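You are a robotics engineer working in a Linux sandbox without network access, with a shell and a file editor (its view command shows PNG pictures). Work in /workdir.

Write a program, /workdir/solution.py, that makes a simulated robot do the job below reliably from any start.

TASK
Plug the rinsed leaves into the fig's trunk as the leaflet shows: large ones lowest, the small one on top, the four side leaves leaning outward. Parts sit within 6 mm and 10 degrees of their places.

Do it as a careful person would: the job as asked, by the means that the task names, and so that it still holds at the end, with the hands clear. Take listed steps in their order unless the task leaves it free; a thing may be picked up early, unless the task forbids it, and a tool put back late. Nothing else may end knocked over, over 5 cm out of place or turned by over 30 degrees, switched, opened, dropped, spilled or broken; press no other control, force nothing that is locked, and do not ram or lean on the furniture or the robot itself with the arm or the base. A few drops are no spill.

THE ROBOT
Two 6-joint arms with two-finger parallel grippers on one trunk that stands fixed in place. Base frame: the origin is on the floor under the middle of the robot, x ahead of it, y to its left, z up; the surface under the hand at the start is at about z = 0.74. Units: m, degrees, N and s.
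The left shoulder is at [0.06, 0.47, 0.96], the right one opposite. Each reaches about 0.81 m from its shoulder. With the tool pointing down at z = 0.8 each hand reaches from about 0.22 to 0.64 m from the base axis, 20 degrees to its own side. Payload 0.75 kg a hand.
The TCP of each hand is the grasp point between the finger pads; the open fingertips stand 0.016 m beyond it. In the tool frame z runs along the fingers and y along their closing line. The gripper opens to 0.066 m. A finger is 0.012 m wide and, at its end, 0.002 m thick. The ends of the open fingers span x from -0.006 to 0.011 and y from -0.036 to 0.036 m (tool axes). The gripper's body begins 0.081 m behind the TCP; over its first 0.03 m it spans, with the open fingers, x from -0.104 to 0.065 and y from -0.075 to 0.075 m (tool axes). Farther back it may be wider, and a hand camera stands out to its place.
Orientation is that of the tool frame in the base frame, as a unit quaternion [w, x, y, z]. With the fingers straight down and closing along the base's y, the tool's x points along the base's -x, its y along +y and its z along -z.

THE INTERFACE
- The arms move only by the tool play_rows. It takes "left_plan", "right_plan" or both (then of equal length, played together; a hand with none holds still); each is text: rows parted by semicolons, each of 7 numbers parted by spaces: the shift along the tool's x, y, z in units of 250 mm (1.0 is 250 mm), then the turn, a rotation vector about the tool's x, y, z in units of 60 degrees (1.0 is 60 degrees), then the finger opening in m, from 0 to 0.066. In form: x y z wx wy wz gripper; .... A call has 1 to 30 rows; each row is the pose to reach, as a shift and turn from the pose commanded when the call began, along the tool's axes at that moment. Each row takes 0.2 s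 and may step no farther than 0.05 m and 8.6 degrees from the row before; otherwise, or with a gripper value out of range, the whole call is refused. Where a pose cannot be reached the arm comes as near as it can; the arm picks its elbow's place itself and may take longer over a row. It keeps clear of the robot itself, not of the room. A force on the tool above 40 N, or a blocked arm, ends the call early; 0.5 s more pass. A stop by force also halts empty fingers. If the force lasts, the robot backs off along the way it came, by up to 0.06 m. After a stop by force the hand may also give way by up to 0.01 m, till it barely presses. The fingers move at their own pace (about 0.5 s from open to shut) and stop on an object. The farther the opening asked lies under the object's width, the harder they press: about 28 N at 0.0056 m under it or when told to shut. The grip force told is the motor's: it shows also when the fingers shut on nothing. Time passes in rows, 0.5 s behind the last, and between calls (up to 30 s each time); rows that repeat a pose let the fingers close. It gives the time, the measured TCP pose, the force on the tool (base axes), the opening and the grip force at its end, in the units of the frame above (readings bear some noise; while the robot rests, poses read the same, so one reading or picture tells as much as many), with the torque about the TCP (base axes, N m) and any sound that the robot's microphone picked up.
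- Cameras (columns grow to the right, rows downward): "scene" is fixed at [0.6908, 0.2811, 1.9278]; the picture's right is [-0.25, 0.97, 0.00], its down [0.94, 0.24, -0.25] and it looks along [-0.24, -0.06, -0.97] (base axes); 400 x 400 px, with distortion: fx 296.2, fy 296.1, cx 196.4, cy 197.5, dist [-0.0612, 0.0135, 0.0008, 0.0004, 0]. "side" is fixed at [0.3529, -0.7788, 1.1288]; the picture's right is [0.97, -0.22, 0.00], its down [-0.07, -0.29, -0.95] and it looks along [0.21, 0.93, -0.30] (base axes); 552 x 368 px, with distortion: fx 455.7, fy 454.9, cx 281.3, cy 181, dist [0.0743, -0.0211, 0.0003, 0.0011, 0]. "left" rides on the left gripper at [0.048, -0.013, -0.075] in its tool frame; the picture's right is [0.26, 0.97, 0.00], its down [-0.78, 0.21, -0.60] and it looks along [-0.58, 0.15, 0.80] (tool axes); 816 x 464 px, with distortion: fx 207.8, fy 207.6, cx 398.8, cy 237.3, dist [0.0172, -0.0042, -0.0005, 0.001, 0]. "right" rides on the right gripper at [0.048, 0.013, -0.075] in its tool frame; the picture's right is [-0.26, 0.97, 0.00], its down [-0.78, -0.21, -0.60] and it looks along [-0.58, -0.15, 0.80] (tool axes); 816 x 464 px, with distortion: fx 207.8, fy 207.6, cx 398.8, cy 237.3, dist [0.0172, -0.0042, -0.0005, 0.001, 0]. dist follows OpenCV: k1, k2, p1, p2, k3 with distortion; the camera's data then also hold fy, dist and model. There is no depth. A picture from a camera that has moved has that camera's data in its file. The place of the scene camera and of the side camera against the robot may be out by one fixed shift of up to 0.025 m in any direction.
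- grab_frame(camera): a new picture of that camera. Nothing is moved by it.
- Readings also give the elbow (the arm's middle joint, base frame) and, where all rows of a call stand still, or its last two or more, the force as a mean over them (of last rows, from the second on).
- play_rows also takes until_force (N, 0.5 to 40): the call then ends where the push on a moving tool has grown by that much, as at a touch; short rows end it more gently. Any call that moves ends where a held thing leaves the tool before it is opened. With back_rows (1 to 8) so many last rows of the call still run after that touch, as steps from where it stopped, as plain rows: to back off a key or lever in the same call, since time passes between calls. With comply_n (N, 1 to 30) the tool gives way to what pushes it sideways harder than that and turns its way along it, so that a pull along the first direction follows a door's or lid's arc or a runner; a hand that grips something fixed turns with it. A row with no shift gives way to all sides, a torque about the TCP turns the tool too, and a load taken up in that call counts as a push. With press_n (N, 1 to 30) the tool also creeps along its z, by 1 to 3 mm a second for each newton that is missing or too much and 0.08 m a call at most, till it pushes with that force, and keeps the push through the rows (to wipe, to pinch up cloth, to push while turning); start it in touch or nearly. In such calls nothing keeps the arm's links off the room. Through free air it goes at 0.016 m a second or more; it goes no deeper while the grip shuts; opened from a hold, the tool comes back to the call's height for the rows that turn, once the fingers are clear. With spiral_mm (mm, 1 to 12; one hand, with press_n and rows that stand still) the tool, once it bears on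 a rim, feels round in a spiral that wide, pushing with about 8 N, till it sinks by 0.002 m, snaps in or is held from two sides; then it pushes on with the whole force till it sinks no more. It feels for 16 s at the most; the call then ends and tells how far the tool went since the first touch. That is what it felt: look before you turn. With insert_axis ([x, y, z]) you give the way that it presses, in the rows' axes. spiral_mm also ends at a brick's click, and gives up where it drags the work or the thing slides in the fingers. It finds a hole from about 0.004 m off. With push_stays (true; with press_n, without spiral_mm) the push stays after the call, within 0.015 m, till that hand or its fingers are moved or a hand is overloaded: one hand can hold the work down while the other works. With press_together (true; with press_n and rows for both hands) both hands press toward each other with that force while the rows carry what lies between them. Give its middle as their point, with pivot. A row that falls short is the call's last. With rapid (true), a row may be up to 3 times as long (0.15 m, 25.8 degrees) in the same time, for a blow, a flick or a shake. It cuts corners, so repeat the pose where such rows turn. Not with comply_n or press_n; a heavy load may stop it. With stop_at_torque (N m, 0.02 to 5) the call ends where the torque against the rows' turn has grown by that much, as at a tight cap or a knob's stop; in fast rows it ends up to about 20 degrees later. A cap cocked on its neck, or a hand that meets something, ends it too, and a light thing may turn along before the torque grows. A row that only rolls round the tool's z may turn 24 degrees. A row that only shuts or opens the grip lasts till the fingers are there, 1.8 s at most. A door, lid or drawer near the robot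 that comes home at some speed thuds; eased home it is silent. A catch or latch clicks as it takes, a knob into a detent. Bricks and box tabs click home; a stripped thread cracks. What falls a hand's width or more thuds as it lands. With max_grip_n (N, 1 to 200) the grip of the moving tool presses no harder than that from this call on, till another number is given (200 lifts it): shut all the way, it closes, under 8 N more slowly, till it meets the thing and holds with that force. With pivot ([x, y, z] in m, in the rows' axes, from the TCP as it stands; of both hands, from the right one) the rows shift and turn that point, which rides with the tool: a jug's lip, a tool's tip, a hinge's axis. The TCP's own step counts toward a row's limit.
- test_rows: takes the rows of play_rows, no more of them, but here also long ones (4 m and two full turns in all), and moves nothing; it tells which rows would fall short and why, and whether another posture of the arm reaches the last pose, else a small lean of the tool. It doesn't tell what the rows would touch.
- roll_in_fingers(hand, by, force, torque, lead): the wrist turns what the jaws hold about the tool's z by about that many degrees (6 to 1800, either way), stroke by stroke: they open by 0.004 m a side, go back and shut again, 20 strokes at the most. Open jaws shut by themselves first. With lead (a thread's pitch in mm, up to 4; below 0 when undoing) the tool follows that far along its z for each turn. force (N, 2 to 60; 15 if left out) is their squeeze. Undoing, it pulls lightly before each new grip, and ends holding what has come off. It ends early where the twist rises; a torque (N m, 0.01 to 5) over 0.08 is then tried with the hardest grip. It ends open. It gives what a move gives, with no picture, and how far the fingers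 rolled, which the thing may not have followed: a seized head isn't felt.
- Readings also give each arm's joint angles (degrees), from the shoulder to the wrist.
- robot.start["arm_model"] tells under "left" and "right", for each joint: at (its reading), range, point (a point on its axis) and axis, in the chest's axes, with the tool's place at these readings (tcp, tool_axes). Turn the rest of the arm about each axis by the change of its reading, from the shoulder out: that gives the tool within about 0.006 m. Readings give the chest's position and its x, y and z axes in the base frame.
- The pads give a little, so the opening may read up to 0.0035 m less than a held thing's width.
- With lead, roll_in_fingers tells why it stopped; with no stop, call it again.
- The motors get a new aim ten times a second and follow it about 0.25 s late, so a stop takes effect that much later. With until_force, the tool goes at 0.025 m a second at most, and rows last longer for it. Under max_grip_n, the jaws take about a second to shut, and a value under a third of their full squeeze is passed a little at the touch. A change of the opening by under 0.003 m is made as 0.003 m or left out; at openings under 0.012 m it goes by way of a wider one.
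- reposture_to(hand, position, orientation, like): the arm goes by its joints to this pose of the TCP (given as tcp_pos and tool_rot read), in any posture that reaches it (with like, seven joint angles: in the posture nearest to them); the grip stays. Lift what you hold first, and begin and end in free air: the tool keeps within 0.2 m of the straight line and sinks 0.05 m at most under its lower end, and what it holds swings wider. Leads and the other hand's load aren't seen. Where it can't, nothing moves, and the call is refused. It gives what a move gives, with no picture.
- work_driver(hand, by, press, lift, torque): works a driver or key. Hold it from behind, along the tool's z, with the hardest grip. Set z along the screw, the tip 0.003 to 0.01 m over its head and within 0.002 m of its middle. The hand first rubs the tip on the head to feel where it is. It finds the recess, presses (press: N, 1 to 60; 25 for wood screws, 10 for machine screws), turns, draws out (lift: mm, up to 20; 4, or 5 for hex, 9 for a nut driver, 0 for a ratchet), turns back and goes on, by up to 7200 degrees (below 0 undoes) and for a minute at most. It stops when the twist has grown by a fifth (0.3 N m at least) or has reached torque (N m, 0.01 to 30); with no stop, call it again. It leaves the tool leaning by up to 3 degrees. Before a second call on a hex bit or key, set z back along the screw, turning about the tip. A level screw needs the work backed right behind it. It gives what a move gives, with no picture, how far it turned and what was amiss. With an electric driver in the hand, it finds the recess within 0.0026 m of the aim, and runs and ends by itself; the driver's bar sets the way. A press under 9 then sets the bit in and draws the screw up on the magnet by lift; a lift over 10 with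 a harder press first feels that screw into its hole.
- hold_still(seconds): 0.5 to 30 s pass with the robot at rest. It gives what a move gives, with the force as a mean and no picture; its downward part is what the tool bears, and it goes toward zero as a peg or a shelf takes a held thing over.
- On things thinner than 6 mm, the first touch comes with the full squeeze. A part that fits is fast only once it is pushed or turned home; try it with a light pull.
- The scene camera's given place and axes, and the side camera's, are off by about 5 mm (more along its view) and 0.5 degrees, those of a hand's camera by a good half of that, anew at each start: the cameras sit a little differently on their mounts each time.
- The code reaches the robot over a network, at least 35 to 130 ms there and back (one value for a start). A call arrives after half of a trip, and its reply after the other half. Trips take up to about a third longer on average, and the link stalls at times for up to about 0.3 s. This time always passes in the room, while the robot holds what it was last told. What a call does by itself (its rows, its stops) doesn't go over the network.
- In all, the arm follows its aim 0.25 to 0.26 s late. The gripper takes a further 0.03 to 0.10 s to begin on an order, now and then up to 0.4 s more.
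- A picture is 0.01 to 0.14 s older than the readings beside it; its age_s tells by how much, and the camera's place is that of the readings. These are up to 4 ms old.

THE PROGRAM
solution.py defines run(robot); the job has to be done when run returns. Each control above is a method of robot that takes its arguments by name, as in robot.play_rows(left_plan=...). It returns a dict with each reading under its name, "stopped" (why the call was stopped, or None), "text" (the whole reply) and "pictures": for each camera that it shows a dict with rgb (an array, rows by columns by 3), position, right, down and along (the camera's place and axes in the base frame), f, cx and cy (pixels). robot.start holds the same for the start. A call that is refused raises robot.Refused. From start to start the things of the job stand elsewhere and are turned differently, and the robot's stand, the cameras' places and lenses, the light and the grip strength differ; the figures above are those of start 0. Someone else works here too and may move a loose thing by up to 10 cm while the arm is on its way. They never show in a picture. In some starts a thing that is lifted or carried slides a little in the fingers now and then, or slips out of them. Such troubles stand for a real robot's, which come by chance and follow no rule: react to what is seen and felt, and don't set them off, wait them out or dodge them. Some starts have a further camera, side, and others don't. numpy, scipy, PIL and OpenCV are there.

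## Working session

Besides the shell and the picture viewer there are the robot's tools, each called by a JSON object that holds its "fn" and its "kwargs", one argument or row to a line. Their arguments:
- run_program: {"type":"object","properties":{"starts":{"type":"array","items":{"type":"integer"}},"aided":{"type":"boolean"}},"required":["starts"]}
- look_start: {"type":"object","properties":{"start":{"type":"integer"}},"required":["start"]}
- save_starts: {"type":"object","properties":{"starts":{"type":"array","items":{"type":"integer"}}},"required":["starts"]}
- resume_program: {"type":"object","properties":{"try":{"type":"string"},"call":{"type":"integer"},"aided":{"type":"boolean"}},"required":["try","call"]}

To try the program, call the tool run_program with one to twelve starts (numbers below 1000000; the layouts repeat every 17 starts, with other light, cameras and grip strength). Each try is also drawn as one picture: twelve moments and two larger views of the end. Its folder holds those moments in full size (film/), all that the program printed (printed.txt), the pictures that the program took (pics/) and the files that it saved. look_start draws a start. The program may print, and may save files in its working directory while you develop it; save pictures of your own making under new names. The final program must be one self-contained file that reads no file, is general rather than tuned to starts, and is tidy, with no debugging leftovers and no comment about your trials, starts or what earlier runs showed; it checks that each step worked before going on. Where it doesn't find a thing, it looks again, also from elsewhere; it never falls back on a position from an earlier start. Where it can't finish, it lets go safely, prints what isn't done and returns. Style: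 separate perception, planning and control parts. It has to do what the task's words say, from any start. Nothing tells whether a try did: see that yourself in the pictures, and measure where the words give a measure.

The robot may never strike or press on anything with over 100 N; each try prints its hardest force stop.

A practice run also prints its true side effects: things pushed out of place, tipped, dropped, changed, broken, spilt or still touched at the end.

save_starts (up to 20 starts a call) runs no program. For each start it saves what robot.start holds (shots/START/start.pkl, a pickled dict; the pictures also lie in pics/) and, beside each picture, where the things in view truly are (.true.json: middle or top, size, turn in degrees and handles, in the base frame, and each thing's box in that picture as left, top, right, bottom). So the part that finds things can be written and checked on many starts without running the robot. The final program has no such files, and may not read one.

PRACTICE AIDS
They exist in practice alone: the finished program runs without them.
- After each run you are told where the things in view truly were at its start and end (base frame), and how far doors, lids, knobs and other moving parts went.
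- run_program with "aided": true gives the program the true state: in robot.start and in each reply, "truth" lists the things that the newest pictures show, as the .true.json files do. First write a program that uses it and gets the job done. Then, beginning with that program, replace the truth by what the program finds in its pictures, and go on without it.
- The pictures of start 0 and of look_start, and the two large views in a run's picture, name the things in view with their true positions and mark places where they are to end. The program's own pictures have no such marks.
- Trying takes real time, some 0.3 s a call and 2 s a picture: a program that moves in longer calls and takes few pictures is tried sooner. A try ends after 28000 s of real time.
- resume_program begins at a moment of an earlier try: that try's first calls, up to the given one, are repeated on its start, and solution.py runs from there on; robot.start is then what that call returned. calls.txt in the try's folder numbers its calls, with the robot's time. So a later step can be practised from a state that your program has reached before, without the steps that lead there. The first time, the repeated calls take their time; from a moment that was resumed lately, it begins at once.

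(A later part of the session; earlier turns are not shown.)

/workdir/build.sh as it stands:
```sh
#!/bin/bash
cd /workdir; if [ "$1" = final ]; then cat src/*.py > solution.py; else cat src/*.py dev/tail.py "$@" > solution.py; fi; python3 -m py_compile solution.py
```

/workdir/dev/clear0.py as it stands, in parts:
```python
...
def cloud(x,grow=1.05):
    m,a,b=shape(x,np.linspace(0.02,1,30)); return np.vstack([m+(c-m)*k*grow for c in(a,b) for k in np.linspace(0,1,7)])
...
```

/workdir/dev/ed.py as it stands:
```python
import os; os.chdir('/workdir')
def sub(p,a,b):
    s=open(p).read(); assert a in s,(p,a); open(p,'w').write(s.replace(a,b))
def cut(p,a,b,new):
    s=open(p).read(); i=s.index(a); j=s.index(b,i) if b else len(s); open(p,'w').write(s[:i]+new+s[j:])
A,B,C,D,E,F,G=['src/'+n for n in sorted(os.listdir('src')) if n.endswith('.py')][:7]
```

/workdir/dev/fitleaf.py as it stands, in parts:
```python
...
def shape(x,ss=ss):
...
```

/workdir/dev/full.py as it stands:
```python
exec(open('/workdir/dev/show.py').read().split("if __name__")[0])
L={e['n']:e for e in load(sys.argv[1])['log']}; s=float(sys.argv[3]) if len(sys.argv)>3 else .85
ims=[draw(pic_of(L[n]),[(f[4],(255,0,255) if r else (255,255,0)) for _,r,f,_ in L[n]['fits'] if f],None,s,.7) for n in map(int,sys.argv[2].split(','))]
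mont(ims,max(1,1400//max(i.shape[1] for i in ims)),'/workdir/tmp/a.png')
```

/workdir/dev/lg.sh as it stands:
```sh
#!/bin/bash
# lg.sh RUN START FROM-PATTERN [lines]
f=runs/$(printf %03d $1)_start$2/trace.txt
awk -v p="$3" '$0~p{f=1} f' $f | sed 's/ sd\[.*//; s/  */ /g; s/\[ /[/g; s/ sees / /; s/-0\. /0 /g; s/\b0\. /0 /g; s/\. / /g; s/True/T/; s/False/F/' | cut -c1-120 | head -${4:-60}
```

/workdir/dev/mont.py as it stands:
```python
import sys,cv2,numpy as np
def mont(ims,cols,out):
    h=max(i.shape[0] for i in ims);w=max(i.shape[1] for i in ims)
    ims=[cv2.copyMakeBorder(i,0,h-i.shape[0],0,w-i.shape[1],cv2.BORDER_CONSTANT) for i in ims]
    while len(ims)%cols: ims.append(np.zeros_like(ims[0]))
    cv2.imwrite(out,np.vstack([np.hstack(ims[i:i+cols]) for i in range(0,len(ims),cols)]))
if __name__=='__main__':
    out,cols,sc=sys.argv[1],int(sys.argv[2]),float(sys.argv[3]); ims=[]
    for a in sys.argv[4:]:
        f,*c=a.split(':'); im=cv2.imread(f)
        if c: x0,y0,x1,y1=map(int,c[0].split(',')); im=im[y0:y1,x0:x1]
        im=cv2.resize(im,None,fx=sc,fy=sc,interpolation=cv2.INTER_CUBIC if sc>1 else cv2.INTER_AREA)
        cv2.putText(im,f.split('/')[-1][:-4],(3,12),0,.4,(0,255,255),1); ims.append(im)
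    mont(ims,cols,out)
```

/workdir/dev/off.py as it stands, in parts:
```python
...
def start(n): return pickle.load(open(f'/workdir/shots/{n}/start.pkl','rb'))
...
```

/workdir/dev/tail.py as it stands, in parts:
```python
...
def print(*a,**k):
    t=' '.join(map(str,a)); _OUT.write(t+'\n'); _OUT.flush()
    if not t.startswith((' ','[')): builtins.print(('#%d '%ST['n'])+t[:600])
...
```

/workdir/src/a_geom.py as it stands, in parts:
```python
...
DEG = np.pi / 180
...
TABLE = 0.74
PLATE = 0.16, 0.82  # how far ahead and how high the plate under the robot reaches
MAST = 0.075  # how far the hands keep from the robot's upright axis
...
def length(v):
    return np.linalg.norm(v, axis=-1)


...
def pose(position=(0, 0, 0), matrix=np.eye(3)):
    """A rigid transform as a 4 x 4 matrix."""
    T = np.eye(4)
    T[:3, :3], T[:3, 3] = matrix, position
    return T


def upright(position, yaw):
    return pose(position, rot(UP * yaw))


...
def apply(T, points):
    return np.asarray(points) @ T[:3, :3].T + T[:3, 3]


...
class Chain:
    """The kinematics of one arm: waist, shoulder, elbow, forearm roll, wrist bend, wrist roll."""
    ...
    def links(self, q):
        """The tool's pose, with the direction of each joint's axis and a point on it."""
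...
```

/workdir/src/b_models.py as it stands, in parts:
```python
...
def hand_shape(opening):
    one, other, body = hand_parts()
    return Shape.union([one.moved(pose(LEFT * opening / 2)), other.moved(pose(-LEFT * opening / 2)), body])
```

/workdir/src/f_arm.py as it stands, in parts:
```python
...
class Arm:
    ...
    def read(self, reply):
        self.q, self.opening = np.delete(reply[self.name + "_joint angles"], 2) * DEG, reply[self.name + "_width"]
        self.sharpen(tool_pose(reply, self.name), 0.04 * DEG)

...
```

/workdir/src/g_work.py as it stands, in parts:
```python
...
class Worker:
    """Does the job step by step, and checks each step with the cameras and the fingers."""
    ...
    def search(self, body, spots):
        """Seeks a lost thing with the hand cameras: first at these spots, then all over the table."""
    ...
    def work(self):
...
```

```bash
cd /workdir; grep -h -B3 '!!' runs/027_start3[568]/trace.txt | grep -v sees | sed 's/  */ /g' | cut -c1-330 | grep -E '!!|\[c' | head -24; tail -32 runs/027_start36/trace.txt | cut -c1-200
```

```text
[c208 t335 r368 cpu47] plant large leaf of the short block
[c208 t335 r369 cpu48] hand_over large leaf of the short block
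 [c208 t335 r369 cpu48] travel left
 !! 209 stopped in row 6 (left hand): the held thing left the tool; the commanded pose is now the measured one | t: 340.0 left_tcp_pos: [0.3991, -0.0906, 0.841] left_tool_rot: [0.273, 0.835, -0.025, 0.478] left_ft_force: [-0.6, -0.1, 0.3] left_ft_torque: [-0.02, -0.01, 0.03] left_width: 0.0 left_grip_force: 17.9 left_joint angle
 [c371 t610 r608 cpu78] take left medium leaf of the long block medium leaf of the long block
 [c371 t610 r608 cpu78] travel left
 !! 374 None | t: 616.5 left_tcp_pos: [0.4757, 0.2581, 0.7867] left_tool_rot: [-0.041, 0.82, 0.567, -0.065] left_ft_force: [5.4, -2.5, -3.2] left_ft_torque: [-0.03, 0.03, 0.05] left_width: 0.0206 left_grip_force: 0.1 left_joint angles: [25.2, 41.0, 0.0, 81.9, -175.4, -65.0, 92.3] left_elbow: [0.279, 0.367, 1.147] left hand out o
 !! 68 None | t: 132.8 left_tcp_pos: [0.2403, 0.0991, 0.7741] left_tool_rot: [0.198, 0.541, 0.758, -0.305] left_ft_force: [-1.4, 2.5, 3.1] left_ft_torque: [-0.02, -0.02, -0.05] left_width: 0.0201 left_grip_force: 0.1 left_joint angles: [51.7, 27.1, 0.0, 131.2, -65.3, -29.2, 51.2] left_elbow: [0.178, 0.321, 1.2001] left hand out 
 !! 87 None | t: 162.7 left_tcp_pos: [0.2398, 0.0983, 0.776] left_tool_rot: [0.206, 0.542, 0.758, -0.298] left_ft_force: [-1.8, 2.6, 3.1] left_ft_torque: [-0.15, 0.05, -0.09] left_width: 0.0201 left_grip_force: 0.0 left_joint angles: [52.5, 26.5, 0.0, 131.7, -62.5, -28.2, 48.8] left_elbow: [0.1742, 0.321, 1.2021] left hand out o
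 !! 106 None | t: 191.9 left_tcp_pos: [0.2406, 0.0972, 0.7736] left_tool_rot: [0.195, 0.544, 0.762, -0.291] left_ft_force: [-2.1, 4.0, 3.0] left_ft_torque: [-0.13, 0.1, -0.09] left_width: 0.0201 left_grip_force: 0.1 left_joint angles: [52.6, 26.8, 0.0, 130.6, -66.5, -26.8, 53.2] left_elbow: [0.174, 0.32, 1.2011] left hand out of
 !! 125 None | t: 222.7 left_tcp_pos: [0.2423, 0.0949, 0.7713] left_tool_rot: [0.183, 0.546, 0.769, -0.276] left_ft_force: [-1.8, 3.1, 3.6] left_ft_torque: [-0.11, 0.07, -0.13] left_width: 0.0201 left_grip_force: 0.1 left_joint angles: [53.3, 26.9, 0.0, 128.9, -72.2, -24.1, 59.8] left_elbow: [0.1729, 0.3191, 1.201] left hand out
 !! 431 None | t: 685.8 left_tcp_pos: [0.2414, 0.1288, 0.8205] left_tool_rot: [-0.079, 0.145, 0.949, -0.268] left_ft_force: [-1.1, 1.2, 1.3] left_ft_torque: [-0.02, 0.02, -0.04] left_width: 0.058 left_grip_force: 0.0 left_joint angles: [47.1, 18.2, 0.0, 124.2, -125.7, -37.8, 165.4] left_elbow: [0.162, 0.3599, 1.226] right_tcp_po
 !! 397 None | t: 638.5 left_tcp_pos: [0.1956, -0.0714, 0.759] left_tool_rot: [-0.318, -0.357, 0.877, -0.045] left_ft_force: [-3.0, 6.7, 3.4] left_ft_torque: [0.13, 0.02, -0.13] left_width: 0.0199 left_grip_force: 0.0 left_joint angles: [63.4, 56.4, 0.0, 65.6, -137.1, -63.1, -94.2] left_elbow: [0.187, 0.217, 1.076] left hand out
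[c397 t638 r635 cpu71] recover 
 [c397 t638 r635 cpu71] withdraw left
 !! 398 None | t: 639.3 left_tcp_pos: [0.196, -0.0725, 0.7595] left_tool_rot: [-0.318, -0.358, 0.877, -0.047] left_ft_force: [-0.8, 2.2, 0.9] left_ft_torque: [0.1, 0.06, -0.14] left_width: 0.0199 left_grip_force: 0.0 left_joint angles: [63.4, 56.4, 0.0, 65.5, -136.9, -62.9, -94.1] left_elbow: [0.187, 0.217, 1.076] left hand out 
 [c398 t639 r636 cpu71] withdraw right
 [c398 t639 r636 cpu71] rest right
 [c399 t640 r636 cpu71] withdraw left
 !! 400 None | t: 641.0 left_tcp_pos: [0.196, -0.0727, 0.7595] left_tool_rot: [-0.318, -0.358, 0.877, -0.047] left_ft_force: [0.2, 2.3, 1.4] left_ft_torque: [0.09, 0.03, -0.1] left_width: 0.0199 left_grip_force: 0.1 left_joint angles: [63.4, 56.4, 0.0, 65.5, -136.9, -62.8, -94.1] left_elbow: [0.187, 0.217, 1.076] left hand out o
[c402 t642 r638 cpu72] pick_up medium leaf of the long block
[c403 t642 r638 cpu72] search medium leaf of the long block
 [c403 t642 r638 cpu72] view left
 !! 404 None | t: 643.9 left_tcp_pos: [0.1972, -0.0732, 0.7595] left_tool_rot: [-0.318, -0.36, 0.876, -0.048] left_ft_force: [-0.6, 1.7, -0.4] left_ft_torque: [-0.08, -0.11, 0.08] left_width: 0.058 left_grip_force: 0.1 left_joint angles: [63.3, 56.4, 0.0, 65.4, -136.9, -62.8, -94.1] left_elbow: [0.187, 0.217, 1.076] left hand ou
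    glide r [ -1.7  -1.5 -19.4   2.1] F [  3.   3. -13.]
    glide r [ -1.6  -1.6 -23.2   2.7] F [  3.   3. -14.]
    glide r [ -1.6  -1.5 -27.1   3. ] F [  7.   6. -17.]
    glide r [ -1.5  -1.7 -30.5   3.3] F [  3.   4. -15.]
    glide r [ -1.5  -1.9 -34.4   3.6] F [  5.   6. -18.]
    glide r [ -1.8  -2.2 -38.5   4.1] F [  7.   7. -19.]
    glide r [ -1.9  -1.9 -18.3   2.2] F [-6. -8. -5.]
    glide r [-0.4  0.8  1.5  0.3] F [-5. -5.  2.]
 [c493 t804 r735 cpu94] let_go right
    grip r 0.026000000000000002 -> 0.0258
    glide r [-0.3  0.5 -6.6  0.4] F [ 7.  7. -3.]
    glide r [-0.6  0.5 -4.8  0.6] F [ 4.  6. -4.]
   #169 r sees pot: True n321 s0.96 m1 [-5.1 -0.2  0.1  0.8  0.1 -0.2]
[c497 t811 r740 cpu94] survey 
   #170 s sees pot: True n173 s0.82 m1 [-0.8 -0.9  0.1  0.1  0.1  0.7]
   #170 s sees long block: True n131 s0.98 m1 [-0.1  0.1 -0.1  0.  -0.   0. ]
   #170 s sees short block: True n66 s0.92 m0 [-0.  -0.  -0.1 -0.  -0.  -0. ]
 [c498 t811 r740 cpu95] rest left
 [c498 t811 r740 cpu95] rest right
   #171 s sees large leaf : True n66 s0.93 m0 [ 0.  -0.   0.1 -0.   0.1  0.1]
[c500 t817 r744 cpu95] inspect 
[c500 t817 r744 cpu95] leave 
[c500 t817 r744 cpu95] recover 
 [c500 t817 r744 cpu95] withdraw left
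 [c500 t817 r744 cpu95] rest left
 [c501 t818 r745 cpu95] withdraw right
 [c501 t818 r745 cpu95] rest right
 [c502 t819 r745 cpu95] withdraw left
 [c502 t819 r745 cpu95] rest left
 [c503 t820 r746 cpu95] withdraw right
 [c503 t820 r746 cpu95] rest right
undone ['large leaf of the long block', 'medium leaf of the long block', 'medium leaf of the short block', 'small leaf of the long block'] back True [4. 0.] END calls 504 pics 171 t 820.7 real 746 cpu
```

View /workdir/runs/027_start36/film.png

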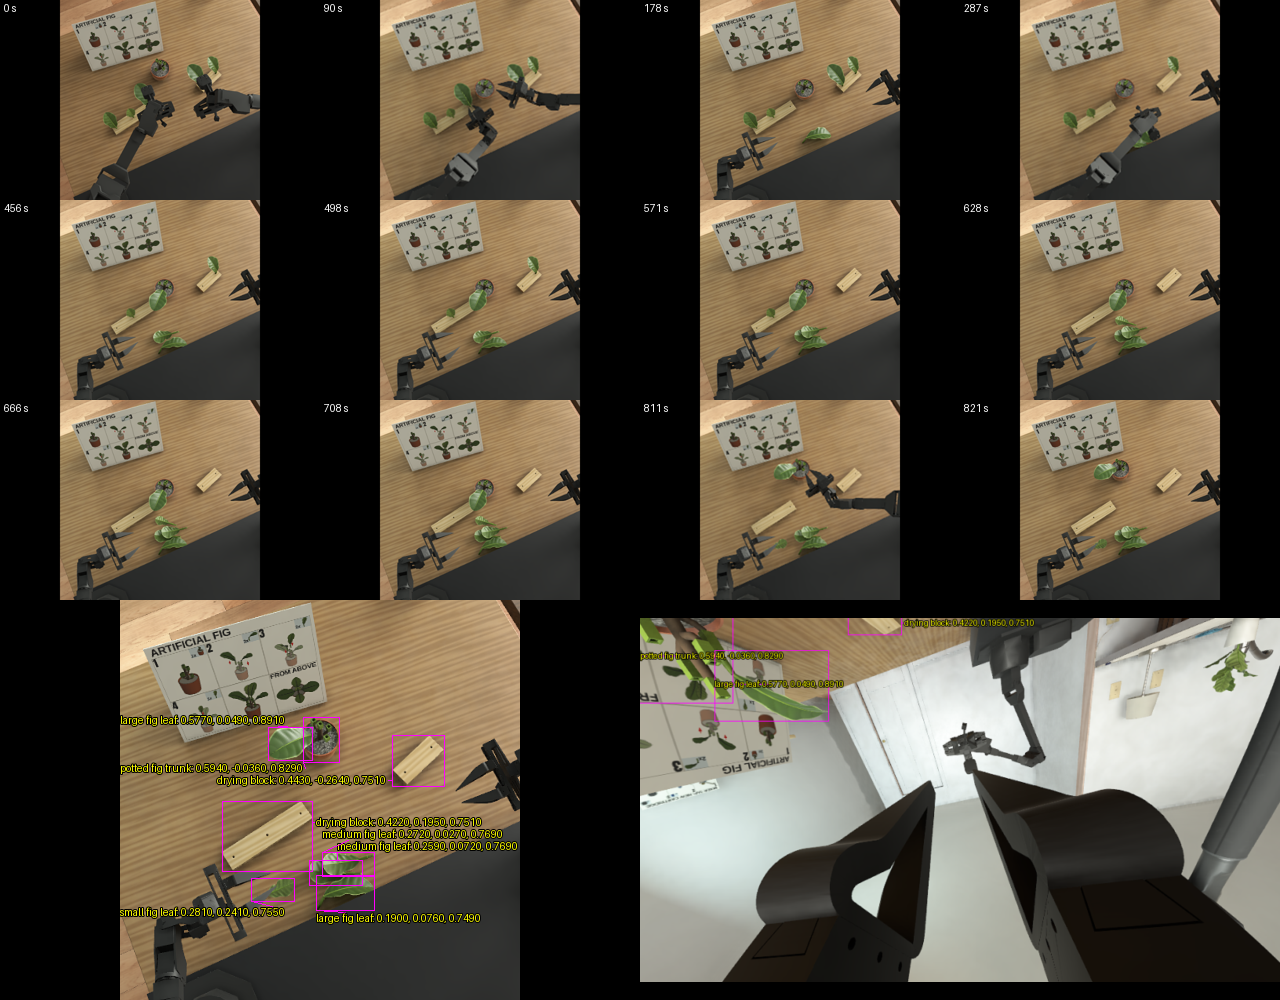

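```bash
cd /workdir; grep -h '!!' runs/027_start3[568]/trace.txt | sed 's/t: .*_elbow: \[[^]]*\]//' | cut -c1-250 | head -12; grep -h -i 'short' runs/027_start3[568]/calls.txt | cut -c1-400 | head -8; dev/lg.sh 27 36 'take left large leaf of the long block large' 22
```

```text
   !! 209 stopped in row 6 (left hand): the held thing left the tool; the commanded pose is now the measured one |  right_tcp_pos: [0.4251, -0.2318, 0.8465] right_tool_rot: [-0.349, 0.89, -0.292, -0.03] right_ft_force: [-0.9, -0.6, -1.1] right_ft_tor
   !! 374 None |  left hand out of reach, approached as far as the arm can: row 7 (row 7: joint 4 at its end (1 is at the shoulder); short by 0.006 m and 4.0 degrees) right_tcp_pos: [0.2662, -0.2119, 1.0659] right_tool
   !! 68 None |  left hand out of reach, approached as far as the arm can: row 2 (row 2: the arm would meet the robot's body; short by 0.005 m and 0.0 degrees) right_tcp_pos: [0.2584, -0.0683, 0.8397] right_tool_rot
   !! 87 None |  left hand out of reach, approached as far as the arm can: row 2 (row 2: the arm would meet the robot's body; short by 0.008 m and 0.0 degrees) right_tcp_pos: [0.2604, -0.0635, 0.8476] right_tool_rot:
   !! 106 None |  left hand out of reach, approached as far as the arm can: row 2 (row 2: the arm would meet the robot's body; short by 0.005 m and 0.0 degrees) right_tcp_pos: [0.2576, -0.081, 0.8406] right_tool_rot: [0
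   !! 125 None |  left hand out of reach, approached as far as the arm can: row 3 (row 3: the arm would meet the robot's body; short by 0.01 m and 0.0 degrees) right_tcp_pos: [0.2407, -0.0833, 0.8277] right_tool_rot:
   !! 431 None |  right_tcp_pos: [0.2849, 0.0002, 0.7721] right_tool_rot: [-0.075, 0.894, 0.402, 0.184] right_ft_force: [-2.2, -5.5, 1.8] right_ft_torque: [-0.14, 0.04, -0.07] right_width: 0.0201 right_grip_force: 0
   !! 397 None |  left hand out of reach, approached as far as the arm can: row 3 (row 3: the arm would meet the robot's body; short by 0.008 m and 0.0 degrees) right_tcp_pos: [0.2728, -0.2246, 1.0906] right_tool_rot
   !! 398 None |  left hand out of reach, approached as far as the arm can: row 1 (row 1: the arm would meet the robot's body; short by 0.015 m and 1.0 degrees) right_tcp_pos: [0.2728, -0.2246, 1.0906] right_tool_rot:
   !! 400 None |  left hand out of reach, approached as far as the arm can: row 1 (row 1: the arm would meet the robot's body; short by 0.019 m and 2.0 degrees) right_tcp_pos: [0.2677, -0.221, 1.075] right_tool_rot: [0
   !! 404 None |  left hand out of reach, approached as far as the arm can: row 1 (row 1: the arm would meet the robot's body; short by 0.015 m and 1.0 degrees) right_tcp_pos: [0.2677, -0.2208, 1.0745] right_tool_ro
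   !! 426 None |  left hand out of reach, approached as far as the arm can: row 3 (row 3: the arm would meet the robot's body; short by 0.007 m and 0.0 degrees) right_tcp_pos: [0.2718, -0.2279, 1.0887] right_tool_
 [c61 t122 r119 cpu25] take left large leaf of the long block large leaf of the long block
 [c61 t122 r119 cpu25] travel left
 #20 l large leaf : T n242 s0.69 m1 [-0.2 -0.9 -9 -0.1 -0.1 -1.1]
 glide l [0.9 0.2 -0.2 0.2] F [-2 2 3.]
 #21 l large leaf : T n148 s0.64 m1 [0.5 0.1 1.2 0.4 0 0.4]
 glide l [0 0.3 0.1 0.2] F [-2 3 2.]
 #22 l large leaf : T n150 s0.67 m1 [0.7 0.7 1.1 0.3 0 0.1]
 !! 68 None | t: 132.8 left_tcp_pos: [0.2403, 0.0991, 0.7741] left_tool_rot: [0.198, 0.541, 0.758, -0.305] left_ft_force
Trying again: the left arm was stopped: it fell short.
[c68 t133 r126 cpu26] recover 
 [c68 t133 r126 cpu26] withdraw left
 glide l [2 -4.3 4.8 1.1] F [4 -4 -6.]
 glide l [2.2 -4.2 5.1 1.5] F [4 -4 -4.]
 [c70 t139 r128 cpu26] rest left
 [c72 t143 r130 cpu26] withdraw right
 [c72 t143 r130 cpu26] rest right
 [c74 t147 r131 cpu26] withdraw left
 [c74 t147 r131 cpu26] rest left
 [c75 t148 r132 cpu26] withdraw right
 [c75 t148 r132 cpu26] rest right
[c76 t148 r132 cpu26] survey 
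 #23 s pot: T n109 s0.75 m0 [-0.2 -0.1 0.4 0 0.1 0.2]
```

```bash
cd /workdir; cat > tmp/k2.py <<'E'
exec(open('/workdir/dev/off.py').read())
import re
for f in sorted(glob.glob('/workdir/runs/0[12]*/trace.txt')):
    for l in open(f):
        if "robot's body" in l and 'left hand out' in l:
            q=np.delete(np.array(eval(re.search(r'left_joint angles: (\[.*?\])',l)[1])),2)*DEG; w=float(re.search(r'left_width: ([\d.]+)',l)[1])
            T,_,P=Chain('left').links(q); c=apply(T,hand_shape(w).cloud); d=np.maximum(c[:,0]-PLATE[0],c[:,2]-PLATE[1]); k=d.argmin()
            print(f[14:26],l[6:10],'plate %.0f'%(d[k]*1e3),c[k],'tool',hand_shape(w).cloud[k]*1e3,'mast %.0f'%((np.hypot(c[:,0],c[:,1]).min()-MAST)*1e3),'wrist',P[3],'elbow',P[2])
E
python3 tmp/k2.py; dev/lg.sh 27 38 'DROP medium leaf of the long' 120 | grep -v -E 'sees| s pot| s long| s short' | sed 's/None | t.*//' | tail -n +22 | head -70 | tr '\n' ';' | cut -c1-2500
```

```text
022_start7/t 544  plate 18 [0.18 0.06 0.84] tool [ -99.69   24.   -119.56] mast 15 wrist [0.08 0.09 0.92] elbow [0.07 0.25 1.17]
027_start36/ 68 N plate 14 [0.17 0.14 0.83] tool [ 17.14 -75.   -70.  ] mast 138 wrist [0.25 0.23 0.92] elbow [0.18 0.32 1.2 ]
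027_start36/ 87 N plate 14 [0.16 0.14 0.83] tool [ 17.14 -75.   -70.  ] mast 136 wrist [0.24 0.23 0.92] elbow [0.17 0.32 1.2 ]
027_start36/ 106  plate 13 [0.17 0.14 0.83] tool [ 17.14 -75.   -70.  ] mast 136 wrist [0.24 0.23 0.92] elbow [0.17 0.32 1.2 ]
027_start36/ 125  plate 12 [0.17 0.13 0.83] tool [ 17.14 -75.   -70.  ] mast 134 wrist [0.25 0.22 0.93] elbow [0.17 0.32 1.2 ]
027_start38/ 397  plate 15 [ 0.17 -0.07  0.75] tool [ 9.37 12.15 15.12] mast 99 wrist [ 0.3  -0.01  0.92] elbow [0.19 0.22 1.08]
027_start38/ 398  plate 15 [ 0.17 -0.07  0.75] tool [ 9.37 12.15 15.12] mast 99 wrist [ 0.3  -0.01  0.92] elbow [0.19 0.22 1.08]
027_start38/ 400  plate 15 [ 0.18 -0.07  0.75] tool [ 9.37 12.15 15.12] mast 99 wrist [ 0.3  -0.01  0.92] elbow [0.19 0.22 1.08]
027_start38/ 404  plate 4 [ 0.16 -0.06  0.76] tool [ 9.37 31.2  15.12] mast 98 wrist [ 0.3  -0.01  0.92] elbow [0.19 0.22 1.08]
027_start38/ 426  plate 15 [ 0.18 -0.07  0.75] tool [ 9.37 12.15 15.12] mast 100 wrist [ 0.3  -0.01  0.92] elbow [0.19 0.22 1.07]
027_start38/ 427  plate 16 [ 0.18 -0.07  0.75] tool [ 9.37 12.15 15.12] mast 101 wrist [ 0.3  -0.01  0.92] elbow [0.19 0.22 1.07]
027_start38/ 429  plate 15 [ 0.18 -0.08  0.76] tool [ 9.37 12.15 15.12] mast 100 wrist [ 0.3  -0.01  0.92] elbow [0.19 0.22 1.07]
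027_start38/ 433  plate 3 [ 0.16 -0.06  0.76] tool [ 9.37 31.05 15.12] mast 98 wrist [ 0.3  -0.01  0.92] elbow [0.19 0.22 1.07]
027_start38/ 435  plate 13 [ 0.17 -0.06  0.78] tool [ 9.37 31.2  15.12] mast 107 wrist [ 0.31 -0.01  0.94] elbow [0.19 0.22 1.09]
 [c386 t617 r623 cpu70] travel left; [c386 t617 r623 cpu70] rest right; #125 l medium leaf: T n129 s0.95 m1 [7.3 -5.5 0.7 1.4 0.4 1.5]; glide l [1 -1.3 2.5 0.7] F [0 1 3.]; settle [1 -1.3 2.5 0.7] x2 [-1.5 0.2 0.3 0.6]; #126 l medium leaf: T n127 s0.96 m0 [-0.1 0.4 0.4 0 0 -0.1]; glide l [-1.1 -0.2 0.4 0.2] F [-3 7 2.]; #127 l medium leaf: T n142 s0.94 m0 [-0.4 0 0.1 -0.1 0 0.1]; !! 397 ;Trying again: the left arm was stopped: it fell short.;[c397 t638 r635 cpu71] recover ; [c397 t638 r635 cpu71] withdraw left; !! 398 ; [c398 t639 r636 cpu71] withdraw right; [c398 t639 r636 cpu71] rest right; [c399 t640 r636 cpu71] withdraw left; !! 400 ; [c400 t641 r636 cpu71] withdraw right; [c400 t641 r636 cpu71] rest right;[c401 t642 r637 cpu71] survey ;[c402 t642 r638 cpu72] plant medium leaf of the long block;[c402 t642 r638 cpu72] pick_up medium leaf of the long block;[c403 t642 r638 cpu72] search medium leaf of the long block; [c403 t642 r638 cpu72] view left; !! 404 ;Trying again: the left arm was stopped: it fell short.;[c404 t644 r639 cpu72] recover ; [c404 t644 r639 cpu72] withdraw left; glide l [0.4 -7 8.6 1.3] F [4 -9 -4.]; glide l [-1.5 -7 9.2 1.5] F [6 -8 -4.]; [c406 t649 r641 cpu72] rest left; [c409 t658 r644 cpu72] withdraw right; [c409 t658 r644 cpu72] rest right; [c410 t659 r645 cpu72] withdraw left; [c410 t659 r645 cpu72] rest left; [c411 t660 r645 cpu72] withdraw right; [c411 t660 r645 cpu72] rest right;[c412 t661 r645 cpu72] survey ;[c413 t661 r646 cpu73] plant medium leaf of the long block;[c413 t661 r646 cpu73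] pick_up medium leaf of the long block;[c414 t661 r647 cpu73] search medium leaf of the long block; [c414 t661 r647 cpu73] view right; #132 r medium leaf: T n201 s0.91 m0 [0.8 1.1 0.8 0.5 0.4 -4.5]; [c416 t664 r650 cpu74] take left medium leaf of the long block medium leaf of the long block; [c416 t664 r650 cpu74] travel left; [c416 t664 r650 cpu74] rest right; #133 l medium leaf: T n120 s0.97 m0 [1.5 -4.7 -2 0.1 -0.2 -0.4]; glide l [0.6 -0.1 -1.3 0.2] F [1 0 2.]; #134 l medium leaf: T n127 s0.96 m0 [-0.2 -0.6 0.4 -0.1 0.2 -0.1]; glide l [1.7 -3.3 0.6 0.6] F [0 1 1.]; settle [1.7 -3.3 0.6 0.6] x1 [0.7 -1.6 0.5 0.1]; #135 l medium leaf: T n137 s0.95 m0 [-0.3 0.1 -0.3 0 0.1 0.1]; !! 426 ;Trying again: the left arm was stopped: it fell short.;[c426 t686 r663 cpu76] recover ; [c426 t686 r663 cpu76] withdraw left; !! 427 ; [c427 t686 r663 cpu76] withdraw right; [c427 t686 r663 cpu76] rest right; [c428 t687 r663 cpu76] withdraw left; !! 429 ; [c429
```

```bash
cd /workdir; cat > tmp/e.py <<'E'
exec(open('dev/ed.py').read())
sub(A,'PLATE = 0.16, 0.82  # how far ahead and how high the plate under the robot reaches','PLATE = 0.178, 0.838  # how far ahead or how high the hands have to be to keep off the plate under the robot')
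E
python3 tmp/e.py; cat > dev/tr4.py <<'E'
def trial(w):
    W=w.world; rg=np.random.default_rng(int(w.robot.start['left_tcp_pos'][0]*1e4)); done=set(); sv=Worker.survey; cnt=[0]
    def survey(s):
        sv(s); cnt[0]+=1; b={1:W.pot,3:W.blocks[0],5:W.blocks[1],8:W.pot}.get(cnt[0])
        if b:
            for _ in range(100):
                a=rg.uniform(-3.14,3.14); d=rg.uniform(.015,.1); T=pose([d*np.cos(a),d*np.sin(a),0])@b.pose@upright([0,0,0],rg.uniform(-.3,.3))
                if min(length(apply(T,b.shape.cloud[::9])[:,None]-apply(o.pose,o.shape.cloud[::9])).min() for o in [W.pot]+W.blocks if o is not b)>.03 and T[0,3]<.64: break
            print('FAKE MOVE',b.name,np.round((T-b.pose)[:2,3]*1e3)); b.local=T
    Worker.survey=survey
    w.work()
E
./build.sh dev/tr4.py
```

```text
(no output)
```

{"fn": "run_program", "kwargs": {
  "starts": [39,40,41,43]
}}

```text
start 39: the program ran to its end; ended at 908 s after 588 calls; force stops 0; side effects: none; picture: runs/028_start39/film.png
truly, at the start (base frame, m): potted fig trunk middle [0.622, -0.096, 0.829], turned -90.0 degrees; medium fig leaf middle [0.449, 0.302, 0.8], turned 16.0 degrees; small fig leaf middle [0.456, 0.195, 0.801], turned 16.0 degrees; large fig leaf middle [0.527, 0.106, 0.795], turned 16.0 degrees; large fig leaf middle [0.495, -0.252, 0.795], turned -1.0 degrees; medium fig leaf middle [0.472, -0.357, 0.8], turned -1.0 degrees; drying block middle [0.436, -0.304, 0.751], turned -91.0 degrees; drying block middle [0.442, 0.191, 0.751], turned -74.0 degrees
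truly, at the end (base frame, m): potted fig trunk middle [0.624, -0.106, 0.829], turned -87.0 degrees; medium fig leaf middle [0.689, -0.103, 0.923], turned 3.0 degrees; small fig leaf middle [0.638, -0.106, 0.957], turned 3.0 degrees; large fig leaf middle [0.618, -0.019, 0.891], turned 93.0 degrees; large fig leaf middle [0.629, -0.192, 0.891], turned -87.0 degrees; medium fig leaf middle [0.558, -0.108, 0.923], turned -177.0 degrees; drying block middle [0.444, 0.191, 0.751], turned -73.0 degrees; drying block middle [0.436, -0.304, 0.751], turned -91.0 degrees
#5 FAKE MOVE pot [ 13. -19.]
#17 Trying again: the left arm was stopped: stopped in row 6 (left hand): the held thing left the tool; the commanded pose is now the measured one.
#29 FAKE MOVE long block [-33. -26.]
#108 FAKE MOVE short block [ 8. 67.]
#151 Trying again: the medium leaf of the short block lies out of reach.
#152 Trying again: the medium leaf of the short block lies out of reach.
#153 FAKE MOVE pot [ -3. -85.]
#154 Trying again: the medium leaf of the short block is not where it was expected.
#244 undone [] back True [7. 0.] END calls 588 pics 244 t 908.5 real 980 cpu 133

start 40: the program ran to its end; ended at 900 s after 570 calls; force stops 1, the hardest at 40 N; side effects: none; picture: runs/028_start40/film.png
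truly, at the start (base frame, m): potted fig trunk middle [0.582, -0.028, 0.829], turned -66.0 degrees; medium fig leaf middle [0.513, 0.351, 0.8], turned 18.0 degrees; small fig leaf middle [0.524, 0.244, 0.801], turned 18.0 degrees; large fig leaf middle [0.598, 0.158, 0.795], turned 18.0 degrees; large fig leaf middle [0.546, -0.189, 0.795], turned -27.0 degrees; medium fig leaf middle [0.479, -0.273, 0.8], turned -27.0 degrees; drying block middle [0.51, 0.24, 0.751], turned -72.0 degrees; drying block middle [0.47, -0.209, 0.751], turned -117.0 degrees
truly, at the end (base frame, m): potted fig trunk middle [0.572, -0.033, 0.829], turned -65.0 degrees; medium fig leaf middle [0.633, -0.007, 0.923], turned 25.0 degrees; small fig leaf middle [0.559, -0.039, 0.957], turned -156.0 degrees; large fig leaf middle [0.537, 0.046, 0.891], turned 115.0 degrees; large fig leaf middle [0.61, -0.111, 0.891], turned -66.0 degrees; medium fig leaf middle [0.315, -0.261, 0.757], turned 31.0 degrees; drying block middle [0.233, -0.252, 0.77], turned -59.0 degrees; drying block middle [0.51, 0.241, 0.751], turned -72.0 degrees
#5 FAKE MOVE pot [-65.  23.]
#6 Trying again: the pot is not where it was expected.
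#53 FAKE MOVE long block [ 93. -28.]
#138 FAKE MOVE short block [28. -2.]
#155 Trying again: the medium leaf of the short block is not where it was expected.
#156 Trying again: there is no room to pass the medium leaf of the short block from hand to hand.
#157 Trying again: there is no room to pass the medium leaf of the short block from hand to hand.
#158 FAKE MOVE pot [-51. -49.]
#158 Trying again: there is no room to pass the medium leaf of the short block from hand to hand.
#159 Trying again: there is no room to pass the medium leaf of the short block from hand to hand.
#160 Trying again: there is no room to pass the medium leaf of the short block from hand to hand.
#161 Trying again: there is no room to pass the medium leaf of the short block from hand to hand.
#162 Trying again: there is no room to pass the medium leaf of the short block from hand to hand.
#172 Trying again: the grip on the small leaf of the long block no longer serves.
#223 undone ['medium leaf of the short block'] back True [9. 1.] END calls 570 pics 223 t 899.8 real 983 cpu 121

start 41: the program ran to its end; ended at 891 s after 578 calls; force stops 0; side effects: none; picture: runs/028_start41/film.png
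truly, at the start (base frame, m): potted fig trunk middle [0.606, -0.098, 0.829], turned -114.0 degrees; medium fig leaf middle [0.52, 0.344, 0.8], turned 21.0 degrees; small fig leaf middle [0.536, 0.238, 0.801], turned 21.0 degrees; large fig leaf middle [0.615, 0.156, 0.795], turned 21.0 degrees; large fig leaf middle [0.58, -0.29, 0.795], turned -31.0 degrees; medium fig leaf middle [0.509, -0.37, 0.8], turned -31.0 degrees; drying block middle [0.503, -0.305, 0.751], turned -121.0 degrees
truly, at the end (base frame, m): potted fig trunk middle [0.59, -0.095, 0.829], turned -130.0 degrees; medium fig leaf middle [0.539, -0.054, 0.923], turned 140.0 degrees; small fig leaf middle [0.578, -0.087, 0.957], turned 140.0 degrees; large fig leaf middle [0.645, -0.028, 0.891], turned 50.0 degrees; large fig leaf middle [0.534, -0.16, 0.891], turned -130.0 degrees; medium fig leaf middle [0.642, -0.136, 0.923], turned -40.0 degrees; drying block middle [0.503, -0.306, 0.751], turned -121.0 degrees; drying block middle [0.523, 0.233, 0.751], turned -69.0 degrees
#5 FAKE MOVE pot [  9. -18.]
#98 Trying again: the right arm was stopped: it fell short.
#99 FAKE MOVE long block [12. 77.]
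#100 Trying again: the long block is not where it was expected.
#149 FAKE MOVE short block [-26. -55.]
#150 Trying again: the short block is not where it was expected.
#239 FAKE MOVE pot [-64. -25.]
#239 Trying again: the pot can be neither pushed nor carried back.
#245 undone [] back True [19. 14.] END calls 578 pics 245 t 891.0 real 963 cpu 123

start 43: the program ran to its end; ended at 1297 s after 878 calls; force stops 0; side effects: none; picture: runs/028_start43/film.png
truly, at the start (base frame, m): potted fig trunk middle [0.604, -0.066, 0.829], turned -108.0 degrees; medium fig leaf middle [0.517, 0.358, 0.8], turned 31.0 degrees; small fig leaf middle [0.551, 0.256, 0.801], turned 31.0 degrees; large fig leaf middle [0.643, 0.188, 0.795], turned 31.0 degrees; large fig leaf middle [0.588, -0.317, 0.795], turned 36.0 degrees; medium fig leaf middle [0.632, -0.414, 0.8], turned 36.0 degrees
truly, at the end (base frame, m): potted fig trunk middle [0.602, -0.045, 0.829], turned -102.0 degrees; medium fig leaf middle [0.538, -0.031, 0.923], turned 168.0 degrees; small fig leaf middle [0.587, -0.044, 0.957], turned 168.0 degrees; large fig leaf middle [0.618, 0.04, 0.891], turned 78.0 degrees; large fig leaf middle [0.583, -0.129, 0.891], turned -102.0 degrees; medium fig leaf middle [0.667, -0.056, 0.923], turned -12.0 degrees; drying block middle [0.534, 0.251, 0.751], turned -59.0 degrees
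#5 FAKE MOVE pot [-16.  11.]
#16 Trying again: the left arm was stopped: stopped in row 6 (left hand): the held thing left the tool; the commanded pose is now the measured one.
#26 FAKE MOVE long block [ 27. -24.]
#124 FAKE MOVE short block [-13.  34.]
#260 FAKE MOVE pot [44. 19.]
#261 Trying again: the pot is not where it was expected.
#267 Trying again: the pot is not where it was expected.
#301 Trying again: the right arm was stopped: stopped in row 9 (right hand): the held thing left the tool; the commanded pose is now the measured one.
#363 undone [] back True [20.  8.] END calls 877 pics 363 t 1297.1 real 1393 cpu 172
```

```bash
cd /workdir; c(){ sed 's/| t: .*//; s/  */ /g; s/ sees / /' | cut -c1-110; }; for s in 39 43; do grep -B14 -A3 '!!' runs/028_start$s/trace.txt | c; echo ====; done; grep -A62 'FAKE MOVE short' runs/028_start40/trace.txt | c | grep -v 'hand: '; grep '!!' runs/028_start41/trace.txt | sed 's/t: .*_elbow: \[[^]]*\]//' | cut -c1-250
```

```text
 glide l [-1.1 0.3 0.2 0.1] F [-2. 4. 3.]
 #13 l long block: True n497 s0.91 m0 [-0.4 -0.2 0. -0. 0.1 0. ]
 glide l [0.7 0.3 0.3 0.2] F [-3. 4. 3.]
 #14 l long block: True n466 s0.92 m1 [-0.1 -0.1 0.3 -0.1 0.2 0.1]
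 glide l [ 1.3 -0.3 -0.2 0.3] F [-2. 5. 3.]
 #15 l long block: True n455 s0.87 m1 [-0.2 0.1 0.1 -0.1 0.2 -0.1]
 settle [ 1.4 -0.2 0.3 0.5] x2 [ 0.6 0.3 -0.6 0.5]
 #16 l long block: True n452 s0.88 m0 [-0.1 -0.2 -0.2 -0. 0.1 -0. ]
 grip l 0 -> 0.0071
 glide l [-0. 0.4 -3.2 0.5] F [ 4. -6. -5.]
 #17 l large leaf : True n107 s0.95 m2 [ 0.1 0.7 0. -0.8 -1.1 3.4]
 #17 l long block: True n440 s0.78 m3 [-0.4 1.1 -0.7 0.2 -0.2 -0.2]
[c50 t98 r125 cpu22] hand_over large leaf of the long block
 [c50 t98 r125 cpu23] travel left
 !! 51 stopped in row 6 (left hand): the held thing left the tool; the commanded pose is now the measured one 
Trying again: the left arm was stopped: stopped in row 6 (left hand): the held thing left the tool; the comman
[c51 t101 r127 cpu23] recover 
 [c51 t101 r127 cpu23] withdraw right
====
 #12 l long block: True n435 s0.86 m0 [ 0.2 -0.1 -0.3 -0.1 -0.1 0.1]
 glide l [ 1.2 -1.2 -0. 0.1] F [-4. 2. 3.]
 #13 l long block: True n365 s0.80 m1 [ 0.3 -0.1 0.3 0. -0.2 0.1]
 glide l [-0.9 -0.5 -0.7 0.3] F [-5. 4. 3.]
 #14 l long block: True n301 s0.91 m0 [ 0.4 0.1 -0.2 -0.1 -0. -0.1]
 settle [-0.6 -0.4 -1. 0.3] x1 [-0.4 -0.5 0.1 0.2]
 #15 l long block: True n297 s0.92 m0 [ 0.3 0.1 0.1 -0. -0. -0.1]
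 grip l 0 -> 0.0072
 glide l [-0.3 0.4 -3.1 0.4] F [ 6. -4. -4.]
 #16 l large leaf : True n102 s0.97 WIDE(0.91) m1 [-1.1 -0.1 0.6 0.2 0. -1.1]
 #16 l long block: True n106 s0.79 m1 [-0.1 0.4 -0.2 0. -0.1 -0.6]
[c48 t96 r126 cpu24] hand_over large leaf of the long block
 [c48 t96 r127 cpu25] travel left
 [c48 t96 r127 cpu25] rest right
 !! 50 stopped in row 6 (left hand): the held thing left the tool; the commanded pose is now the measured one 
Trying again: the left arm was stopped: stopped in row 6 (left hand): the held thing left the tool; the comman
[c50 t105 r132 cpu25] recover 
 [c50 t105 r132 cpu25] withdraw right
--
 held az -149 pitch -3 roll -0 pad [ 0.8 0.5 14.8]
 grip r 0 -> 0.0044
 [c713 t1086 r1192 cpu148] let_go left
 grip l 0.02 -> 0.0201
 glide l [1.5 0.8 0.3 0.3] F [ 3. -7. -2.]
 glide l [1.9 0.3 1.1 0.3] F [ 4. -7. -2.]
 #300 l medium leaf: True n103 s0.93 m0 [-0.4 0.2 -1.2 -0. -0.5 -0.1]
 #300 l right hand: True n63 s0.63 m5 [ 1.9 1.6 -1.9 0.6 -0.1 0.5]
 #301 r medium leaf: True n138 s0.94 m1 [ 0.1 -0.4 0.2 -0. 1. -0.6]
 #301 r left hand: True n123 s0.70 m2 [-0.9 -0.7 -0.7 -0.5 0.6 -0. ]
 held az 92 pitch -90 roll 0 pad [ 0.3 -1.7 -13.9]
[c718 t1092 r1198 cpu149] hand_over medium leaf of the long block
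 [c718 t1092 r1199 cpu149] travel right
 [c718 t1092 r1199 cpu149] rest left
 !! 721 stopped in row 9 (right hand): the held thing left the tool; the commanded pose is now the measured on
Trying again: the right arm was stopped: stopped in row 9 (right hand): the held thing left the tool; the comm
[c721 t1104 r1206 cpu150] recover 
 [c721 t1104 r1206 cpu150] withdraw left
====
FAKE MOVE short block [28. -2.]
[c307 t490 r555 cpu80] plant medium leaf of the short block
[c307 t490 r555 cpu80] draw medium leaf of the short block
 [c307 t490 r555 cpu80] take right medium leaf of the short block short block
 [c307 t490 r555 cpu80] travel right
 #139 r short block: True n240 s0.82 WIDE(0.64) m10 [ -3.9 -17.1 -3.3 -2. -2.3 5. ]
 glide r [-0.1 0.1 -1. 0.3] F [1. 1. 2.]
 #140 r short block: True n268 s0.83 m7 [-0.1 1.5 3.7 0.8 0.5 0.3]
 glide r [-0. -1. -1.5 0.3] F [1. 2. 1.]
 #141 r short block: True n260 s0.80 m3 [ 0.2 -0.8 0.8 -0.3 -0.2 0.2]
 glide r [1.1 1.2 0.4 0.5] F [-2. -1. 2.]
 #142 r short block: True n241 s0.76 m1 [ 0.1 -0.4 0.7 -0.1 -0.1 0. ]
 settle [ 1.8 1.3 -0.3 0.6] x1 [ 0.1 -0.5 -0.4 0.5]
 #143 r short block: True n247 s0.85 m4 [-0.5 -0.1 0.4 -0.2 -0.3 0.1]
 settle [ 0.8 -1.2 -0.9 0.6] x1 [-0.1 0.2 -0.7 0.5]
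 #144 r short block: True n250 s0.86 m1 [-0.2 -0.3 -0.2 -0.2 -0. 0.1]
 grip r 0 -> 0.0048
 glide r [-1.2 -0.5 -2.5 0.9] F [ 3. 4. -7.]
 #145 r medium leaf: True n78 s0.54 m2 [-0.7 -0.8 1.9 0.4 1.2 0. ]
 #145 r short block: False n96 s0.08 m0 [ 0.3 0.4 0.8 0.1 -0.1 0. ]
[c322 t512 r573 cpu82] hand_over medium leaf of the short block
 [c322 t512 r573 cpu82] travel right
 [c323 t517 r577 cpu83] take left medium leaf of the short block medium leaf of the short block
 [c323 t517 r577 cpu83] travel left
 #146 l medium leaf: False n106 s0.38 m1 [-3.1 -1.9 1.6 -0.5 -0.9 2. ]
 #147 r medium leaf: True n81 s0.77 WIDE(0.48) m7 [ 0.3 -0.5 9.5 -2. 5.9 -0.4]
 held az 1 pitch 18 roll 1 pad [-0.3 1.3 2.8]
 glide l [-0.3 0.5 0.1 0.2] F [ 4. -1. -5.]
 #148 l medium leaf: False n115 s0.21 m1 [-9.6 -1.6 0.9 0.5 -2.1 1.7]
 #149 r medium leaf: True n81 s0.83 WIDE(0.80) m1 [ 0.1 -0. -0.3 -0.2 -0.1 -1.3]
 held az 2 pitch 18 roll 2 pad [-0.4 1.3 3. ]
 glide l [18.6 12. 0.1 2.8] F [-2. 11. 5.]
 settle [11.2 17.2 0.9 4. ] x8 [11.4 6.7 1.6 1.9]
 #150 l medium leaf: True n94 s0.41 m8 [-17. 0.9 0.3 -0.5 -3.2 2.6]
 #151 r medium leaf: True n69 s0.75 WIDE(0.46) m1 [-0.6 -0. 3.3 -1.2 1.6 0.2]
 held az 1 pitch 17 roll 3 pad [ 0.2 1.3 -0.3]
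 glide l [ 28.2 20.5 -11.6 4.7] F [ 9. 13. -14.]
 settle [ 24. 22.6 -15.4 5.7] x8 [32.1 20.8 4.2 5.3]
 #152 l medium leaf: False n97 s0.26 m2 [ 0.5 -1.9 0.2 1. -0.3 -3. ]
 #153 r medium leaf: True n85 s0.72 WIDE(0.20) m6 [-0. -0.1 9.2 1.2 7. 0.4]
 held az 0 pitch 10 roll 2 pad [ 1.4 1.3 -9.3]
 settle [35.3 31.3 -2.1 7.4] x8 [40.6 25.5 5.5 5.1]
 #154 l medium leaf: False n79 s0.00 m0 [-0. 0. -0. -0. 0. 0.]
 #155 r medium leaf: False n102 s0.10 m0 [ 0.4 0.1 0.1 0.2 -0.2 0.3]
Trying again: the medium leaf of the short block is not where it was expected.
[c361 t585 r652 cpu87] recover 
 [c361 t585 r652 cpu87] withdraw left
 [c361 t585 r652 cpu87] rest left
 [c363 t592 r659 cpu87] withdraw right
 [c363 t592 r659 cpu87] rest right
 [c366 t603 r671 cpu87] withdraw left
 [c366 t603 r671 cpu87] rest left
 [c367 t604 r672 cpu87] withdraw right
   !! 228 None |  right_tcp_pos: [0.3848, -0.0258, 0.8717] right_tool_rot: [0.759, -0.05, 0.648, 0.043] right_ft_force: [2.0, 4.8, -6.2] right_ft_torque: [-0.04, 0.11, 0.15] right_width: 0.0158 right_grip_force: 0.1
```

```bash
cd /workdir; python3 dev/full.py 28:40 139,144,145,147 .8; grep -B3 -A3 '!!' runs/028_start40/trace.txt | sed 's/| t: .*//' | cut -c1-200;  grep -B12 '!!' runs/028_start41/trace.txt | sed 's/| t: .*//' | cut -c1-120
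```

```text
   #163 s sees long block: True n150 s0.97 m0 [-0.  0.  0. -0.  0.  0.]
   #163 s sees short block: True n47 s1.00 m0 [ 0. -0. -0.  0. -0.  0.]
 [c404 t639 r714 cpu98] travel right
   !! 406 stopped in row 11 (right hand): the force on the tool passed its limit at 40 N (the readings are from after the stop); the commanded pose is now the measured one 
    grip r 0.026000000000000002 -> 0.0256
[c407 t647 r721 cpu98] recover 
 [c407 t647 r721 cpu98] withdraw left
    in seat [ 0.1  0.  21.8  0.5  0.5  0.1] tip [-0.1  0.2  3.8] pot tilt 0.0
   #97 r sees pot: True n332 s0.90 m0 [-0.  -0.   0.1 -0.1  0.  -0. ]
   #97 r sees large leaf : True n49 s0.91 WIDE(0.87) m1 [ 0.1  0.  -0.  -0.9  0.5  1. ]
   #98 l sees pot: True n334 s0.94 m1 [-0.2 -0.1  0.2  0.1 -0.   0.1]
   #98 l sees large leaf : True n74 s0.86 m0 [ 0.3 -0.8 -0.6  0.2  0.4 -0.1]
    in seat [ 0.8 -0.9 15.5  0.2  1.3  1.1] tip [ 0.4 -0.9 -2.5] pot tilt 0.1
[c223 t323 r407 cpu54] push_home large leaf of the short block
    glide r [-0.3  0.7  3.   0.3] F [-3. -6.  6.]
    glide r [-0.1 -0.  -0.1  0. ] F [-0.  0.  0.]
 [c225 t328 r410 cpu54] let_go right
    grip r 0.016 -> 0.0158
    glide r [ 0.4 -0.6 -3.5  0.4] F [ 3.  5. -6.]
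   !! 228 None 
```

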